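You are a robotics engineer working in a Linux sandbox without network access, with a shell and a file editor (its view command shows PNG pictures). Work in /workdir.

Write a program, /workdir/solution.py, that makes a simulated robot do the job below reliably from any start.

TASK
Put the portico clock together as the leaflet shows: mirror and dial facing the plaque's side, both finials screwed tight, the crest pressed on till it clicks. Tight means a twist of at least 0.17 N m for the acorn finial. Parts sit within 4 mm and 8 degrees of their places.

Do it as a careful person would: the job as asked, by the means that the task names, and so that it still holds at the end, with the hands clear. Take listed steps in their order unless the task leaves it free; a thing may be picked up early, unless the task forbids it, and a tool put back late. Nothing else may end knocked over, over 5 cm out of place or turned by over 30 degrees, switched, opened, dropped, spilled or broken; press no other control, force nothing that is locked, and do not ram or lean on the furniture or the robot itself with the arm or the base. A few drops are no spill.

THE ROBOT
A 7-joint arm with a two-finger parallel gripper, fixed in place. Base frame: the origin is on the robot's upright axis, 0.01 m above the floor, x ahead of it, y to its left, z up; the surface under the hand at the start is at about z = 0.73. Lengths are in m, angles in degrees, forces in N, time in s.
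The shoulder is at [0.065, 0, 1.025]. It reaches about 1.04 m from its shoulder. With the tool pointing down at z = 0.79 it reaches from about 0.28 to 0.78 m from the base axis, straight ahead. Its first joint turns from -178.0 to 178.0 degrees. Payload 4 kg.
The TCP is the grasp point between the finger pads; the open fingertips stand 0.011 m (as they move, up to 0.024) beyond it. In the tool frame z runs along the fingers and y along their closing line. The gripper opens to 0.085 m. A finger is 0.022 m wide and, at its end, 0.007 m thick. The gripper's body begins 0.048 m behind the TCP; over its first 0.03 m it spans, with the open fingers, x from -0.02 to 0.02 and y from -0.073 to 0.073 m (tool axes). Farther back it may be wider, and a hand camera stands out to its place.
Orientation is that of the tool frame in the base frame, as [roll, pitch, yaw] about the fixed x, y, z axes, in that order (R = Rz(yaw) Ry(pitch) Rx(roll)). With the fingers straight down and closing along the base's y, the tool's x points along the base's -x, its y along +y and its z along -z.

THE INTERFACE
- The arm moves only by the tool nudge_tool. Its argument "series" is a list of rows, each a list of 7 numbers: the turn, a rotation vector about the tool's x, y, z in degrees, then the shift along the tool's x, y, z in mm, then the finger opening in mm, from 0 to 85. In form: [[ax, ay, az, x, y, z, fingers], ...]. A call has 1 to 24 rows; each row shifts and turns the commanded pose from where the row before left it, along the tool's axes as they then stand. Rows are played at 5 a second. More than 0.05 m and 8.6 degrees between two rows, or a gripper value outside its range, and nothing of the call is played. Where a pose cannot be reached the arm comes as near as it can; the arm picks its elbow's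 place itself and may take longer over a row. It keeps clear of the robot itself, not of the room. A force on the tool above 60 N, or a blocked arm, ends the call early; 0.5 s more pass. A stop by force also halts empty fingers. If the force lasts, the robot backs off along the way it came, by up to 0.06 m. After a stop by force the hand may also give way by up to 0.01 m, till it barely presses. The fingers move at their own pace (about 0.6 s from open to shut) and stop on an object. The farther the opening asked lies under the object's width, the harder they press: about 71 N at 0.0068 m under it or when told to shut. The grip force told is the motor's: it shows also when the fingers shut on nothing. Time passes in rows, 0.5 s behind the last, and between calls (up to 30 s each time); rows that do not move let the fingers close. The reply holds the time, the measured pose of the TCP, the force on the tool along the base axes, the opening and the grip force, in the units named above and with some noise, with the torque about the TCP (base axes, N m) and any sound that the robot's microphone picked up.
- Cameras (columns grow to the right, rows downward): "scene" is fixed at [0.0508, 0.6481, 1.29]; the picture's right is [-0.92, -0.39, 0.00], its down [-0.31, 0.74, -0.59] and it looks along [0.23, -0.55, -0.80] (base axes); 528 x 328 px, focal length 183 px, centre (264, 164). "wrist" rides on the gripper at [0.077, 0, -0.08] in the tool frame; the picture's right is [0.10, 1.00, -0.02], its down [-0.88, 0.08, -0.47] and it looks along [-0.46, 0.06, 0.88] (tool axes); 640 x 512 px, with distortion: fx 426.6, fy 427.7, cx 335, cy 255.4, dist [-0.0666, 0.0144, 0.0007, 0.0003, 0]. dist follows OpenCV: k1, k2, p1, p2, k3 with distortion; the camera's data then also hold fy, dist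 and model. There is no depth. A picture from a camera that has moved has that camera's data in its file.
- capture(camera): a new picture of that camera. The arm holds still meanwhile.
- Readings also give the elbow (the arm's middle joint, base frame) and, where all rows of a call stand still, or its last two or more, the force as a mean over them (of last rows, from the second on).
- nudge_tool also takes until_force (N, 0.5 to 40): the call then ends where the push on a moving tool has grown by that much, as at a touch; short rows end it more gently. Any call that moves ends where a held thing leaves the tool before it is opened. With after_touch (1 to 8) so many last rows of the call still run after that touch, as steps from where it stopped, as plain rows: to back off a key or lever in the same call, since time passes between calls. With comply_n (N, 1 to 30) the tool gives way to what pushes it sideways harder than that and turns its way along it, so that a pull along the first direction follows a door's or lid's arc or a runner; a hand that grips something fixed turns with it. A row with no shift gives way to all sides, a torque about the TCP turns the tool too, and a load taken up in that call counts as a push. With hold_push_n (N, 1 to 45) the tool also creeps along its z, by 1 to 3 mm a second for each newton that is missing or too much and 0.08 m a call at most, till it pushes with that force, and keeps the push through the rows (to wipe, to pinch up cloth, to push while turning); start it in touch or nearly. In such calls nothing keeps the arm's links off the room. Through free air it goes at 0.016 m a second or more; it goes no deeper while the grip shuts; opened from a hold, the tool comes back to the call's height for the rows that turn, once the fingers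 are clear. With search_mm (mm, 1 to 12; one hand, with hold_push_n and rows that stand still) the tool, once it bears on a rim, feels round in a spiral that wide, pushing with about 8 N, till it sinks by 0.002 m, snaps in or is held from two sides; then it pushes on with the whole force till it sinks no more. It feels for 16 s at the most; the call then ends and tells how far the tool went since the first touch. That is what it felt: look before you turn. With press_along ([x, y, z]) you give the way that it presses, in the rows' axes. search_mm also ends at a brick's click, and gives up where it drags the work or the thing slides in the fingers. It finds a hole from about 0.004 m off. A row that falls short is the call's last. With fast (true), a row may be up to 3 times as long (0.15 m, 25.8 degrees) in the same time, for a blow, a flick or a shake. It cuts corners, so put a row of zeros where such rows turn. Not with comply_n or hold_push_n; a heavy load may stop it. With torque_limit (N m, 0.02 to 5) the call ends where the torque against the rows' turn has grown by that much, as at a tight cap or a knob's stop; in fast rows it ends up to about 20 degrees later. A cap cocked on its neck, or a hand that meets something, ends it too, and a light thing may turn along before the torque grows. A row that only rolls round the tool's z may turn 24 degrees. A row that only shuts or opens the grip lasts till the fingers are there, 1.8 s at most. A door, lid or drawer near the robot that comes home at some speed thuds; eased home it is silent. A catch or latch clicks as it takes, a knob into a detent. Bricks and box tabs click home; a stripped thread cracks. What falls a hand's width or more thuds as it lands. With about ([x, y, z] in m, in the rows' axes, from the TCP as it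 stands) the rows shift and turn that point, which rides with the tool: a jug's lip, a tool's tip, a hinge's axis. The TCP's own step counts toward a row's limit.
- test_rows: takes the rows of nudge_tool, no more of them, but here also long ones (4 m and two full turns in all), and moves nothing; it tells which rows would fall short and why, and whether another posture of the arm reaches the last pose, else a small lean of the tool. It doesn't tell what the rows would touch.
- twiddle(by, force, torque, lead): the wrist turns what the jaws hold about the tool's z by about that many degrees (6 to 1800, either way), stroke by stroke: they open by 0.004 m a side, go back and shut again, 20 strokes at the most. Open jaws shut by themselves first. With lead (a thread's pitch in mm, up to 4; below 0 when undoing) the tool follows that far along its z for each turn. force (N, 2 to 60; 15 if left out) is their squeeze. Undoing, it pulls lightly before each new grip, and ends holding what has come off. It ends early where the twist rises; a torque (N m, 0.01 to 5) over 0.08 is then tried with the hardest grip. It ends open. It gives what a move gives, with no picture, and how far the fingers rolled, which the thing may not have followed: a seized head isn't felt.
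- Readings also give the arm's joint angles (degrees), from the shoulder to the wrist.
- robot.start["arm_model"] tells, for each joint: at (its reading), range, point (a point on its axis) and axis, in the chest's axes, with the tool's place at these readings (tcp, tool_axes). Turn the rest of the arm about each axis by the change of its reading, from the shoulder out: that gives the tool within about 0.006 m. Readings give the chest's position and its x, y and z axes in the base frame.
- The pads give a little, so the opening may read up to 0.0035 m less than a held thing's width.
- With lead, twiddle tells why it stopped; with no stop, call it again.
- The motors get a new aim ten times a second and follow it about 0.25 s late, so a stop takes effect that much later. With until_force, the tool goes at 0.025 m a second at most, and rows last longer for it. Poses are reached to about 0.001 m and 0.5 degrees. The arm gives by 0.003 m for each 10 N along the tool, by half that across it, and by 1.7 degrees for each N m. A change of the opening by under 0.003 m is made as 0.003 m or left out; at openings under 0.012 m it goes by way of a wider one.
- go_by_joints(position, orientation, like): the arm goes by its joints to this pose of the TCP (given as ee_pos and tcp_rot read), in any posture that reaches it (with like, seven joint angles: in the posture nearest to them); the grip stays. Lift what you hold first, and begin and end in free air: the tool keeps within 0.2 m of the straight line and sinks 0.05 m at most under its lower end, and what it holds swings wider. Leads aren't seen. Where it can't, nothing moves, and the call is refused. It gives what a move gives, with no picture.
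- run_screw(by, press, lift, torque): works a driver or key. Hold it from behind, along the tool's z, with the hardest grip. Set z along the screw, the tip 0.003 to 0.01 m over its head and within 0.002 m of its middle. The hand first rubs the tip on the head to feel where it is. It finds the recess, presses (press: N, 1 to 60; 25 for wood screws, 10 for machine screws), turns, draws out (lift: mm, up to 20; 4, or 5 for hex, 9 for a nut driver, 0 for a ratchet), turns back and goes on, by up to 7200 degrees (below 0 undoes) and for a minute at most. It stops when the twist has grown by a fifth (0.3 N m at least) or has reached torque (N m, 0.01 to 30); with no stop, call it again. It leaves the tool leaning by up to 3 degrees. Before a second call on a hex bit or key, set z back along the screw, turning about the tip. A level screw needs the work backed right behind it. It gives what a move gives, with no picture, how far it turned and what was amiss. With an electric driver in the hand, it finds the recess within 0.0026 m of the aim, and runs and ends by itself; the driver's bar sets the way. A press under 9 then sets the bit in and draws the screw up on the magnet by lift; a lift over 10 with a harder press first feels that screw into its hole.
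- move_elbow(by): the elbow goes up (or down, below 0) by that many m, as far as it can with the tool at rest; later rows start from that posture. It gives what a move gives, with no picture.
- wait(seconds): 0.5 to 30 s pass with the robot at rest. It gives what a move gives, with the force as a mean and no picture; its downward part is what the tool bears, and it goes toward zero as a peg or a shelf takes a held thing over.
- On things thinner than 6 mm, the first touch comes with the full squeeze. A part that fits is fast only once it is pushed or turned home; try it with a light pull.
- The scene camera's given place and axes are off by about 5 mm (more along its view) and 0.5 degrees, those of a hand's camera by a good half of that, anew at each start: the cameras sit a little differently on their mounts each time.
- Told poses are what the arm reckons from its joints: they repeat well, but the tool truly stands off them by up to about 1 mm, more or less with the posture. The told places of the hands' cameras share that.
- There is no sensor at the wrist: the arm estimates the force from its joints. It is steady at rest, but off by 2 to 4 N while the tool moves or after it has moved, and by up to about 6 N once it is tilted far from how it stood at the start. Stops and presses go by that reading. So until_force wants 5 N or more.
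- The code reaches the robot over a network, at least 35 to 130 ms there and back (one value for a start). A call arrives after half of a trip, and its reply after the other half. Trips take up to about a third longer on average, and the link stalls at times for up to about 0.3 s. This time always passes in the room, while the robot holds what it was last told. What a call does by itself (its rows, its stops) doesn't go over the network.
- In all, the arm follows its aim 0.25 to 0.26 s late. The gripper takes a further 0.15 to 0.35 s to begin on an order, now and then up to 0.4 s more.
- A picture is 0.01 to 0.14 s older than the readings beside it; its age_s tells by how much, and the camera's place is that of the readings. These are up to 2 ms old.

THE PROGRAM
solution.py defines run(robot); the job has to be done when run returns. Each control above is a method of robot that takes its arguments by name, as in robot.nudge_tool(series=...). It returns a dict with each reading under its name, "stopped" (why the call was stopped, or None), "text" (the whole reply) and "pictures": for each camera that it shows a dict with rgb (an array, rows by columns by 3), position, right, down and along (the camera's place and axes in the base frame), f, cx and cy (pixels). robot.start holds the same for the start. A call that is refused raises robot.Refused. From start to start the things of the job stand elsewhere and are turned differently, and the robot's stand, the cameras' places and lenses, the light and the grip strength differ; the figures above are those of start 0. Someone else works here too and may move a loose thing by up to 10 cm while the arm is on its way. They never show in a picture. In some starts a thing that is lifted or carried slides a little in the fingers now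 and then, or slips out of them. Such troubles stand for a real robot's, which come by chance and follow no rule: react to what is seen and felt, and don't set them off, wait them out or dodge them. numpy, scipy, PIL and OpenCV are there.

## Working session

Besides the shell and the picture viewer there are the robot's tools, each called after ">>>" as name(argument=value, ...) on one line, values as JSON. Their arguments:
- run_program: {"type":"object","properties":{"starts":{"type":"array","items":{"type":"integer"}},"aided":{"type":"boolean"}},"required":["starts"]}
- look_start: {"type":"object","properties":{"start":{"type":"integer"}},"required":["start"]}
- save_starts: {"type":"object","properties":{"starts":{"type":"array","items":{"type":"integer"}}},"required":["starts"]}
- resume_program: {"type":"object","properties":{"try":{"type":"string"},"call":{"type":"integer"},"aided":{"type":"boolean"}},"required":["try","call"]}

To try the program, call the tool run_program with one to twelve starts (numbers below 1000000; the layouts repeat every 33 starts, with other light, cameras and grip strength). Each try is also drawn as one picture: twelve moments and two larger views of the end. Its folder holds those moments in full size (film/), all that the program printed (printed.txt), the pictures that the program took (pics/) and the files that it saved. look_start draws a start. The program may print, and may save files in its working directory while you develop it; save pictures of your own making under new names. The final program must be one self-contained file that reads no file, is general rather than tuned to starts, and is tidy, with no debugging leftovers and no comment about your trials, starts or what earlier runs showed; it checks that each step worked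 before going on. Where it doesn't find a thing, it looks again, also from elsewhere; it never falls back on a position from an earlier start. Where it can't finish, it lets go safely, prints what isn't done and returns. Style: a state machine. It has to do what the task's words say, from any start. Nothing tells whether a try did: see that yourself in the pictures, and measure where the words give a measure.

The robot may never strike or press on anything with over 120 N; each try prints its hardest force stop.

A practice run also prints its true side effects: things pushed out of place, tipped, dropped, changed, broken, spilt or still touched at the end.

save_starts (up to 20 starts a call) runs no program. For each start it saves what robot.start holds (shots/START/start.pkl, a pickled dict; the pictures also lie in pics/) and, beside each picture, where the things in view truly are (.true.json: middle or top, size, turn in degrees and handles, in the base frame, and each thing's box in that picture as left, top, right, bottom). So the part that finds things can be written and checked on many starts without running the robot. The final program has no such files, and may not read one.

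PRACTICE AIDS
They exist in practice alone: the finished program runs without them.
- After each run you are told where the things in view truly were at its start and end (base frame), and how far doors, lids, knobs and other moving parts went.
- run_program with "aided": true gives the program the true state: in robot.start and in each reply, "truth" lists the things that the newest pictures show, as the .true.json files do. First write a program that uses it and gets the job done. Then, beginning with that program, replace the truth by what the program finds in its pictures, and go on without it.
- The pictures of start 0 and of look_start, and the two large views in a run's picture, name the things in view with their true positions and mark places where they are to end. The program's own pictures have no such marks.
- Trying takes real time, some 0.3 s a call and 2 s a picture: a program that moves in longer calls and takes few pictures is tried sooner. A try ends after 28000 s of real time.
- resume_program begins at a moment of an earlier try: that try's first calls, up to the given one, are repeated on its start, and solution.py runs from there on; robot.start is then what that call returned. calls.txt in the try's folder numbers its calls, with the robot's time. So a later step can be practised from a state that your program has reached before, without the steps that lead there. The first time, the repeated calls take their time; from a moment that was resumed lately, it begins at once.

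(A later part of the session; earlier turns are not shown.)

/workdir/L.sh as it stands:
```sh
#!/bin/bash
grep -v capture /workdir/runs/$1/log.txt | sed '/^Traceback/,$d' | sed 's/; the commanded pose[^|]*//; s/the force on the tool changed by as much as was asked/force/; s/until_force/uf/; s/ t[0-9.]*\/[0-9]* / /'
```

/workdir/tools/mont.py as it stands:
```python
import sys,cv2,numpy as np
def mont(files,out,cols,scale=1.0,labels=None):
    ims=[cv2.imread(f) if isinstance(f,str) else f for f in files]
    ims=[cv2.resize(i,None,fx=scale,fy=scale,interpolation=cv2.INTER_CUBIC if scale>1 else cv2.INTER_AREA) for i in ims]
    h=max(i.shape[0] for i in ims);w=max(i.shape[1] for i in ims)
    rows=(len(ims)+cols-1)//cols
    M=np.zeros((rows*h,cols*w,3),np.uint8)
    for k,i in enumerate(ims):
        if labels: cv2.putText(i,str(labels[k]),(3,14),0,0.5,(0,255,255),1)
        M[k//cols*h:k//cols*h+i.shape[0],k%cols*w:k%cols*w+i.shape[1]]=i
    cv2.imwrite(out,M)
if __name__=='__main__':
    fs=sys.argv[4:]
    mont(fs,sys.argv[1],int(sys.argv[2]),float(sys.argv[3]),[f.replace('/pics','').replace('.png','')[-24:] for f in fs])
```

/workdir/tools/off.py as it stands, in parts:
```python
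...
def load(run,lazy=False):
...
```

```bash
cd /workdir && ./L.sh $(ls runs | grep 013 | head -1) | cut -c1-190 | sed -n 40,110p; ./L.sh $(ls runs | grep 014 | head -1) | cut -c1-330
```

```text
  #338 nudge2  p[0.3485,0.491,0.9214] F[0.75,-0.13,-0.12] w39.9/0 q[49,43,-21,69,15,71,-17] 
  #339 wait {'seconds': 3} p[0.3485,0.491,0.9215] F[0.68,-0.17,-0.16] w39.9/0 q[49,43,-21,69,15,71,-17] 
   truth finial [-0.7, -0.3, -0.4] tilt 0.1 0 yaw -22.0 -74.0 
  #341 twidd {'by': 1800,'torque': 0.07,'lead': 1.25} p[0.3485,0.4906,0.919] F[1.91,-0.64,0.09] w34.8/0 q[74,43,28,70,-20,72,-173] fingers rolled: 900.0 | strokes: 6
  #342 twidd {'by': 1800,'torque': 0.07,'lead': 1.25} p[0.3488,0.4908,0.9161] F[1.85,-0.99,-0.72] w34.8/0 q[74,43,29,72,-22,70,-172] fingers rolled: 900.0 | strokes: 6
   truth finial [-0.1, 0.3, 0.2] tilt 0.9 0 yaw 157.5 -73.0 
  #344 twidd {'by': 720,'torque': 0.07,'lead': 1.25} p[0.3485,0.4908,0.9148] F[1.64,-0.66,-0.81] w35.2/0 q[56,42,-6,70,4,68,-43] fingers rolled: 425.0 | strokes: 5 | stopped: the twist at the wrist rose to the torque asked for
   truth finial [-0.9, -0.3, -0.1] tilt 0.6 0 yaw -56.1 -165.0 
   truth plinth [-0.1, -0.4, 0.6] tilt 0.0 0 yaw -51.8 -52.0 
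  #346 twidd {'by': 720,'torque': 0.12,'lead': 1.25} p[0.3484,0.4909,0.9149] F[1.62,-0.31,-1.02] w34.8/0 q[57,42,-4,70,2,69,-49] fingers rolled: 2.0 | strokes: 2 | stopped: the twist at the wrist rose to the torque asked for
   truth finial [-1.0, -0.3, 0.0] tilt 0.4 0 yaw -63.3 -173.0 
   truth plinth [-0.1, -0.4, 0.6] tilt 0.0 0 yaw -51.8 -52.0 
  #348 twidd {'by': 720,'torque': 0.17,'lead': 1.25} p[0.3483,0.4909,0.9148] F[0.59,-0.15,-1.36] w35.2/0 q[58,42,-3,70,2,69,-53] fingers rolled: 2.0 | strokes: 2 | stopped: the twist at the wrist rose to the torque asked for
   truth finial [-1.1, -0.2, -0.1] tilt 0.4 0 yaw -67.6 -179.0 
   truth plinth [-0.1, -0.4, 0.6] tilt 0.0 0 yaw -51.8 -52.0 
  #350 twidd {'by': 720,'torque': 0.21,'lead': 1.25} p[0.3483,0.4908,0.9147] F[0.97,-1.31,-0.39] w35.2/0 q[58,42,-2,70,1,69,-57] fingers rolled: 2.0 | strokes: 2 | stopped: the twist at the wrist rose to the torque asked for
   truth finial [-1.1, -0.3, -0.2] tilt 0.4 0 yaw -72.1 175.0 
   truth plinth [-0.1, -0.4, 0.6] tilt 0.0 0 yaw -51.8 -52.0 
  #352 twidd {'by': 720,'torque': 0.25,'lead': 1.25} p[0.3486,0.4909,0.9148] F[-0.11,-0.41,-0.66] w34.8/0 q[58,42,-2,70,1,69,-57] fingers rolled: 0.0 | strokes: 2 | stopped: the twist at the wrist rose to the torque asked for
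   truth finial [-0.8, -0.2, -0.1] tilt 0.5 0 yaw -72.2 168.0 
   truth plinth [-0.1, -0.4, 0.6] tilt 0.0 0 yaw -51.8 -52.0 
  #354 twidd {'by': 720,'torque': 0.3,'lead': 1.25} p[0.3489,0.4909,0.9148] F[1.66,-0.79,0.01] w34.8/0 q[59,42,-1,70,0,69,-59] fingers rolled: 1.0 | strokes: 2 | stopped: the twist at the wrist rose to the torque asked for
   truth finial [-0.6, -0.2, -0.1] tilt 0.5 0 yaw -74.7 168.0 
   truth plinth [-0.1, -0.4, 0.6] tilt 0.0 0 yaw -51.8 -52.0 
  #356 twidd {'by': 720,'torque': 0.35,'lead': 1.25} p[0.3494,0.4909,0.9148] F[1.44,-1.07,1.22] w34.8/0 q[59,42,0,70,0,69,-61] fingers rolled: 1.0 | strokes: 2 | stopped: the twist at the wrist rose to the torque asked for
   truth finial [-0.1, -0.2, -0.1] tilt 0.6 0 yaw -76.6 168.0 
   truth plinth [-0.1, -0.4, 0.6] tilt 0.0 0 yaw -51.8 -52.0 
  #358 twidd {'by': 720,'torque': 0.42,'lead': 1.25} p[0.3492,0.4911,0.9146] F[0.73,-1.05,0.18] w34.8/0 q[56,42,-5,70,3,69,-44] fingers rolled: 31.0 | strokes: 2 | stopped: the twist at the wrist rose to the torque asked for
   truth finial [-0.3, -0.1, -0.3] tilt 0.8 0 yaw -57.6 167.0 
   truth plinth [-0.1, -0.4, 0.6] tilt 0.0 0 yaw -51.8 -52.0 
  #360 twidd {'by': 720,'torque': 0.5,'lead': 1.25} p[0.3492,0.4916,0.915] F[0.41,-1.31,-0.53] w34.3/0 q[53,43,-13,69,8,70,-16] fingers rolled: 141.0 | strokes: 4 | stopped: the twist at the wrist rose to the torque asked for
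   truth finial [-0.2, 0.2, 0.1] tilt 0.9 0 yaw -26.3 162.0 
   truth plinth [-0.1, -0.4, 0.6] tilt 0.0 0 yaw -51.8 -52.0 
  #362 twidd {'by': 720,'torque': 0.7,'lead': 1.25} p[0.3493,0.4912,0.9146] F[0.04,-0.61,-0.31] w34.0/0 q[55,42,-8,70,5,69,-32] fingers rolled: 553.0 | strokes: 6 | stopped: the twist at the wrist rose to the torque asked for
   truth finial [-0.2, -0.0, -0.3] tilt 0.9 0 yaw -44.6 154.0 
   truth plinth [-0.1, -0.4, 0.6] tilt 0.0 0 yaw -51.8 -52.0 
  #364 twidd {'by': 720,'torque': 1.0,'lead': 1.25} p[0.348,0.4904,0.9145] F[1.65,-0.41,0.21] w34.8/0 q[55,42,-8,70,4,69,-33] fingers rolled: 340.0 | strokes: 6 | stopped: it turns too hard,or the strokes slip,at about 0.56 N m
   truth finial [-1.5, -0.9, -0.4] tilt 1.0 0 yaw -45.7 153.0 
   truth plinth [-0.1, -0.4, 0.6] tilt 0.0 0 yaw -51.8 -52.0 
```

View /workdir/start0/pics/000_scene.png

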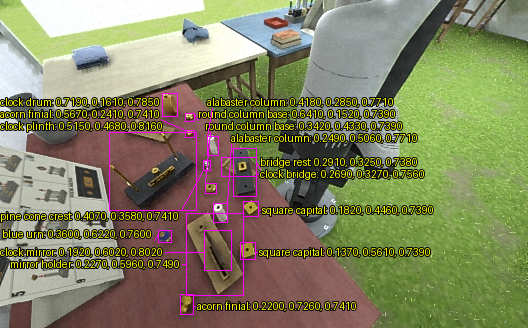

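```bash
cd /workdir && ./L.sh 011_start14 | cut -c1-170 | sed 's/ q\[[^]]*\]//' | awk '/== choose/{c++} c>=1' | sed -n 1,130p
```

```text
== choose @52 cpu48
PLAN urn ('urn', True, [0.5, 0.0, 0.0, 0.0, 0.0])
  #53 nudge11  p[0.1578,0.4421,0.8911] F[1.4,-0.5,1.0] w85.2/0 
  #55 nudge16  p[0.1072,0.4388,0.8664] F[1.6,-1.8,-1.2] w85.2/0 
   truth urn [-0.6, -0.7, -0.0] tilt 0.0 0 yaw -52.4 -105.0 
== choose @56 cpu49
PLAN urn ('urn', True, [0.5, 0.0, 0.0, 0.0, 0.0])
== pick @56 cpu49
  #57 nudge9  p[0.192,0.4344,0.8658] F[0.3,-0.8,0.0] w39.6/0 
  #58 nudge1  p[0.1922,0.4344,0.8327] F[0.6,-0.8,1.1] w39.6/0 
standoff [-0.2  0.2  0. ] 0.76 0.88
  #60 nudge9 {'uf': 10} p[0.1923,0.4342,0.7907] F[0.4,-0.5,1.3] w39.6/0 
  #61 nudge4 {'uf': 8} p[0.192,0.4345,0.7833] F[0.9,-0.8,1.3] w39.6/0 
  #62 nudge2  p[0.192,0.4345,0.7835] F[0.78,-0.79,1.47] w26.0/44 
load planar [-0.   0.2 -0. ] 0.63
grip 25.8 26.0 43.8 [-0.1,-0.2,-0.5,0.4,0.1,0.0]
   truth urn [0.1, -0.2, -1.3] tilt 0.4 0 yaw -52.4 -105.0 
  #64 nudge4  p[0.1927,0.4347,0.8135] F[0.6,-1.0,-3.0] w26.0/44 
== carry @64 cpu50
  #65 nudge24  p[0.3075,0.4372,0.9209] F[-1.5,-0.7,-0.8] w26.0/44 
  #66 nudge13  p[0.3817,0.4221,0.9196] F[-0.5,-0.3,0.3] w26.0/44 
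  #67 nudge2  p[0.3815,0.4213,0.8398] F[0.6,-0.6,-1.6] w26.0/44 
slip [0.1,-0.1,-0.0,-0.0,0.0,-0.0] 0.7
   truth urn [0.3, 1.1, -1.0] tilt 0.2 1 yaw 158.4 105.0 
clock 0.63 [-0.8,0.3,0.0,0.0,0.0,0.0]
   truth plinth [-0.8, 0.0, 0.6] tilt 0.0 0 yaw -51.8 -52.0 
== insert @68 cpu50
  #69 nudge3 {'uf': 8} p[0.38,0.4232,0.8345] F[1.1,-0.6,0.4] w26.0/44 
  #70 nudge3 {'uf': 8} p[0.3813,0.4224,0.8308] F[-0.1,-0.6,0.9] w26.0/44 
err [0.2,-0.6,-0.5,0.2,0.3,0.3]
  #71 nudge11 {'uf': 6} p[0.3808,0.4228,0.8193] F[1.0,0.3,0.5] w26.0/44 
  #72 nudge9 {'uf': 6} p[0.3806,0.4226,0.8156] F[0.4,0.4,1.0] w26.0/44 stopped in row 9: force
seated at -0.5
== release @72 cpu50
  #73 nudge2  p[0.3806,0.4226,0.8156] F[0.08,-0.09,0.95] w39.9/0 
  #74 nudge4  p[0.3803,0.4226,0.8656] F[0.6,-1.8,-2.2] w39.9/0 
clock 0.63 [0.1,-0.2,-0.0,0.0,0.0,0.1]
   truth urn [-0.5, -0.0, -0.7] tilt 0.0 0 yaw 158.3 105.0 
== choose @75 cpu50
PLAN mirror ('mirror', True, [0.3, 0.0, 0.0, 0.3, 0.0])
  #76 nudge14  p[0.1568,0.6526,0.9688] F[1.1,-1.2,0.2] w39.9/0 
  #78 nudge24  p[0.1296,0.5924,0.9232] F[-0.5,0.1,-1.0] w39.9/0 
  #79 nudge21  p[0.0859,0.6042,0.9354] F[2.3,-1.2,-1.3] w39.9/0 
   truth mirror [-0.1, -0.6, -0.6] tilt 0.0 0 yaw 165.5 166.0 
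== choose @80 cpu53
PLAN mirror ('mirror', True, [0.3, 0.0, 0.0, 0.3, 0.0])
== pick @80 cpu53
  #81 nudge24  p[0.1513,0.6409,0.9055] F[0.7,-1.0,-0.2] w20.1/0 
  #82 nudge14  p[0.1579,0.6823,0.9049] F[0.3,-1.6,-0.5] w20.1/0 
standoff [-0.4  0.1  0. ] 0.81 0.62
  #84 nudge9 {'uf': 10} p[0.1576,0.6816,0.8621] F[0.4,-0.4,1.6] w20.1/0 
  #85 nudge5 {'uf': 8} p[0.1576,0.6821,0.854] F[0.1,-1.0,0.8] w20.1/0 
  #86 nudge2  p[0.1576,0.6822,0.8538] F[0.15,-0.75,0.81] w6.0/42 
load planar [2.3 0.4 0. ] 0.51
grip 5.8 6.0 42.2 [0.1,0.2,-0.1,0.0,0.0,-0.3]
   truth mirror [-0.6, 0.3, -0.5] tilt 0.1 0 yaw 165.7 166.0 
  #88 nudge4  p[0.1582,0.6824,0.8838] F[-1.0,-0.1,-1.1] w5.6/43 
== carry @88 cpu54
  #89 nudge24  p[0.3934,0.4677,1.0295] F[0.6,-0.8,-1.2] w5.6/43 
  #90 nudge2  p[0.4108,0.4449,1.0274] F[0.4,0.7,-0.2] w5.6/42 
  #91 nudge3  p[0.4112,0.4455,0.898] F[-0.4,-0.7,-1.0] w5.6/43 
slip [-2.2,-0.2,3.0,0.0,-0.6,0.0] 0.73
   truth mirror [0.2, 0.4, -0.3] tilt 0.0 0 yaw -51.8 -52.0 
clock 0.68 [0.2,0.4,0.0,0.0,0.0,-0.2]
   truth plinth [-0.5, -0.2, 0.6] tilt 0.0 0 yaw -51.8 -52.0 
== insert @92 cpu54
  #93 nudge4 {'uf': 8} p[0.4099,0.4458,0.8909] F[1.0,-1.7,0.1] w5.6/43 
  #94 nudge2 {'uf': 8} p[0.4107,0.4451,0.8868] F[0.6,-0.8,0.4] w5.6/42 
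err [-0.5,-0.3,0.4,0.1,0.0,-0.0]
  #95 nudge10 {'uf': 6} p[0.4103,0.4459,0.8774] F[0.0,-1.5,0.3] w5.6/42 
  #96 nudge1 {'uf': 10} p[0.4104,0.4457,0.8732] F[-0.1,-1.2,-0.5] w5.6/42 
  #97 nudge10 {'uf': 6} p[0.4107,0.4462,0.8696] F[-0.5,-1.0,1.1] w5.6/43 stopped in row 9: force
seated at 0.8
== release @97 cpu54
  #98 nudge2  p[0.4107,0.4462,0.8696] F[-0.52,-1.04,1.13] w20.1/0 
  #99 nudge4  p[0.4107,0.4456,0.9199] F[0.1,-1.4,-2.3] w20.1/0 
clock 0.7 [0.2,-0.0,0.0,0.0,0.0,0.1]
   truth mirror [0.8, -0.6, -0.5] tilt 0.0 0 yaw -51.8 -52.0 
== choose @100 cpu54
PLAN base ('base', True, [4.6, 40.0, 40.0, 0.1, 1.8])
  #101 nudge8  p[0.1774,0.3661,0.9591] F[0.5,-0.3,0.5] w20.1/0 
  #102 go_by  p[0.1785,0.3675,0.9591] F[-0.4,-1.5,-1.4] w20.1/0 
  #103 nudge3  p[0.179,0.3673,0.8632] F[0.5,0.3,0.3] w20.1/0 
  #105 nudge24  p[0.1998,0.3676,0.8541] F[-1.2,-1.3,-0.8] w20.1/0 
  #106 nudge1  p[0.2028,0.3704,0.8556] F[-1.3,-0.9,-0.2] w20.1/0 
   truth base [-0.4, -0.4, -0.2] tilt 0.0 0 yaw 12.9 -157.0 
== choose @107 cpu59
PLAN base ('base', True, [4.6, 40.0, 40.0, 0.1, 1.8])
== pick @107 cpu63
  #108 nudge7  p[0.1716,0.4239,0.8956] F[0.7,-1.8,-0.1] w48.8/0 
  #109 nudge3  p[0.171,0.4241,0.7973] F[0.9,-0.8,0.8] w48.8/0 
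standoff [-0.3 -0.2  0. ] 0.8 0.76
  #111 nudge9 {'uf': 10} p[0.1565,0.4013,0.7651] F[0.6,-1.2,0.0] w48.8/0 
  #112 nudge4 {'uf': 8} p[0.1542,0.3967,0.7592] F[1.2,0.0,0.1] w48.8/0 
  #113 nudge2  p[0.1546,0.3967,0.7596] F[0.88,-0.4,-0.5] w33.2/41 
load planar [-1.2  0.2  1. ] 0.65
grip 34.5 33.2 41.1 [0.2,0.6,-0.4,-0.2,0.2,0.2]
   truth base [-0.6, -1.0, -0.5] tilt 0.3 0 yaw 12.9 -157.0 
  #115 nudge4  p[0.1542,0.3967,0.7896] F[0.1,-0.8,-3.3] w33.2/41 
== carry @115 cpu64
  #116 nudge15  p[0.3432,0.4991,0.975] F[0.7,-1.9,-1.9] w33.2/41 
  #117 nudge1  p[0.3433,0.4992,0.9358] F[1.5,-1.6,-1.0] w33.2/41 
slip [-0.0,-0.0,0.1,0.0,0.3,0.0] 0.66
   truth base [0.7, -0.7, 0.7] tilt 0.1 0 yaw 83.2 -87.0 
clock 0.65 [0.1,-0.2,0.0,0.0,0.0,-0.0]
   truth plinth [-0.5, -0.5, 0.6] tilt 0.0 0 yaw -51.8 -52.0 
== insert @118 cpu64
  #119 nudge4 {'uf': 8} p[0.3423,0.4983,0.9285] F[1.8,-1.3,0.1] w33.2/42 
  #120 nudge2 {'uf': 8} p[0.3425,0.4983,0.9245] F[1.9,-1.0,0.0] w33.2/41 
err [0.3,-0.0,0.5,0.1,0.0,-0.0]
  #121 nudge10 {'uf': 6} p[0.3426,0.4982,0.9159] F[4.0,-1.8,0.6] w33.2/41 
  #122 nudge24 {'uf': 10} p[0.3428,0.4982,0.7997] F[5.4,-2.4,1.5] w33.2/41 
  #123 nudge1 {'uf': 10} p[0.3429,0.4981,0.7951] F[5.2,-2.8,1.2] w33.2/41 
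  #124 nudge11 {'uf': 6} p[0.343,0.4984,0.7906] F[3.6,-1.9,2.0] w33.2/41 stopped in row 9: force
seated at 0.6
== release @124 cpu64
  #125 nudge2  p[0.342,0.499,0.7903] F[2.66,-1.26,1.12] w48.5/0 
  #126 nudge4  p[0.3221,0.5237,0.8282] F[3.1,-1.3,-1.1] w48.5/0 
clock 0.68 [1.6,0.3,0.0,0.0,0.0,-0.1]
   truth base [1.2, -1.5, -1.1] tilt 0.0 0 yaw 83.1 -87.0 
== choose @127 cpu64
PLAN base ('base', True, [4.9, 40.0, 40.0, 0.2, 1.9])
  #128 nudge18  p[0.5356,0.0853,0.944] F[-0.5,0.5,-0.3] w48.5/0 
  #129 nudge2  p[0.5353,0.0854,0.8632] F[1.8,-0.4,1.3] w48.5/0 
  #131 nudge24  p[0.5405,0.0699,0.8476] F[-1.7,-0.5,-0.9] w48.5/0 
  #132 nudge5  p[0.5493,0.0656,0.8564] F[-0.7,-0.9,-0.8] w48.5/0 
   truth base [0.1, -0.1, -0.2] tilt 0.0 0 yaw 169.9 178.0 
== choose @133 cpu71
PLAN base ('base', True, [4.9, 40.0, 40.0, 0.2, 1.9])
== pick @133 cpu76
```

```bash
cd /workdir && cat runs/011_start14/printed.txt | tail -30 | cut -c1-400; cat tools/off.py; python3 - <<'E'
import pickle
s=pickle.load(open('/workdir/shots/0/start.pkl','rb'))
print([k for k in s]); print(s['text'][:1200])
E
```

```text
^^^^^^^^^^^^^^^^^^^^^^^^^^^^^^^^^^^
              like=joints.tolist())
              ^^^^^^^^^^^^^^^^^^^^^
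  File "/workdir/dev/sol.py", line 190, in call
    raise Refusal(f"{control} was refused: {refusal}") from refusal
sol.Refusal: go_by_joints was refused: it found no way there; nothing moved

"""offline helpers"""
import sys,glob,pickle,re,os
sys.path[:0]=['/workdir/dev','/workdir/tools']
from sol import *
from mont import mont
np.set_printoptions(precision=2,suppress=True,linewidth=200)
SH={'clock plinth':'plinth','round column base':'base','alabaster column':'column','square capital':'capital','clock bridge':'bridge','clock mirror':'mirror','blue urn':'urn','clock drum':'drum','acorn finial':'finial','pine cone crest':'crest','mirror holder':'mirror holder','bridge rest':'bridge rest','movement holder':'movement holder','leaflet':'leaflet'}
def load(run,lazy=False):
    d=f'/workdir/runs/{run}';recs=[]
    with open(d+'/views.pk','rb') as f:
        while True:
            try: recs.append(pickle.load(f))
            except EOFError: break
    fs=sorted(glob.glob(d+'/pics/*_wrist.png'),key=lambda f:int(os.path.basename(f).split('_')[0]))[-len(recs):]
    views=[];cam=None
    for (n,p,r,tr),f in zip(recs,fs):
        p['rgb']=cv2.imread(f)[...,::-1].copy()
        T=pose(Rotation.from_euler('xyz',r['tcp_rot'],degrees=True).as_matrix(),r['ee_pos'])
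        cam=cam or Camera(p,T)
        v=View(p,cam,r['grip_width']);v.truth=tr;v.call=n;v.reading=r;v.file=f;views.append(v)
    return cam,views
def looks(run):
    out={};cur=None
    for l in open(f'/workdir/runs/{run}/log.txt'):
        if l.startswith('LOOK'): cur=SH.get(re.match(r'LOOK (.+?) \d',l)[1],'other')
        m=re.search(r'capture v(\d+)',l)
        if m: out.setdefault(cur,[]).append(int(m[1]))
    return out
def show(E): return np.r_[E[:3,3]*1e3,rotvec(E[:3,:3])]
def crop(v,things,size=420,centre=None,rad=None,gain=1.0,draw=True,others=()):
    c=things[0].middle if centre is None else centre; rad=rad or things[0].radius*1.15
    p=v.project(c); r=rad/apply(inv(v.pose),c)[2]*v.camera.focal[0]; k=size/2/r
    im=cv2.warpAffine(v.rgb[...,::-1],np.array([[k,0,size/2-k*p[0]],[0,k,size/2-k*p[1]]]),(size,size),flags=cv2.INTER_CUBIC)
    im=np.uint8(np.clip(255*(im/255.*gain)**0.8,0,255))
    for t in things if draw else ():
        pts=t.placed(t.shape.edges(t.local(v.eye),rad/40)[0]);pts=pts[in_sight(pts,v,[o for o in [*things,*others] if o is not t])]
        for q in (v.project(pts)-p)*k+size/2:
            if 0<=q[0]<size-1 and 0<=q[1]<size-1: im[int(q[1]):int(q[1])+2,int(q[0]):int(q[0])+2]=(255,255,0)
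    return im
['stopped', 'text', 'time_s', 'ee_pos', 'tcp_rot', 'contact_force', 'moment', 'grip_width', 'grasp_force', 'joint angles', 'elbow', 'chest position', 'chest axes', 'pictures', 'arm_model']
time_s: 0.0
ee_pos: [0.0493, 0.4572, 0.998]
tcp_rot: [180.0, 0.0, 180.0]
contact_force: [0.0, 0.0, 0.0]
moment: [0.0, 0.0, 0.0]
grip_width: 0.0853
grasp_force: 0.0
joint angles: [89.7, 22.6, -2.1, 87.1, 0.9, 70.3, 88.0]
elbow: [0.0659, 0.1611, 1.4131]
chest position: [-0.0, 0.0, 1.0249]
chest axes: [[1.0, -0.0003, 0.0], [0.0003, 1.0, 0.0], [0.0, 0.0, 1.0]]
```

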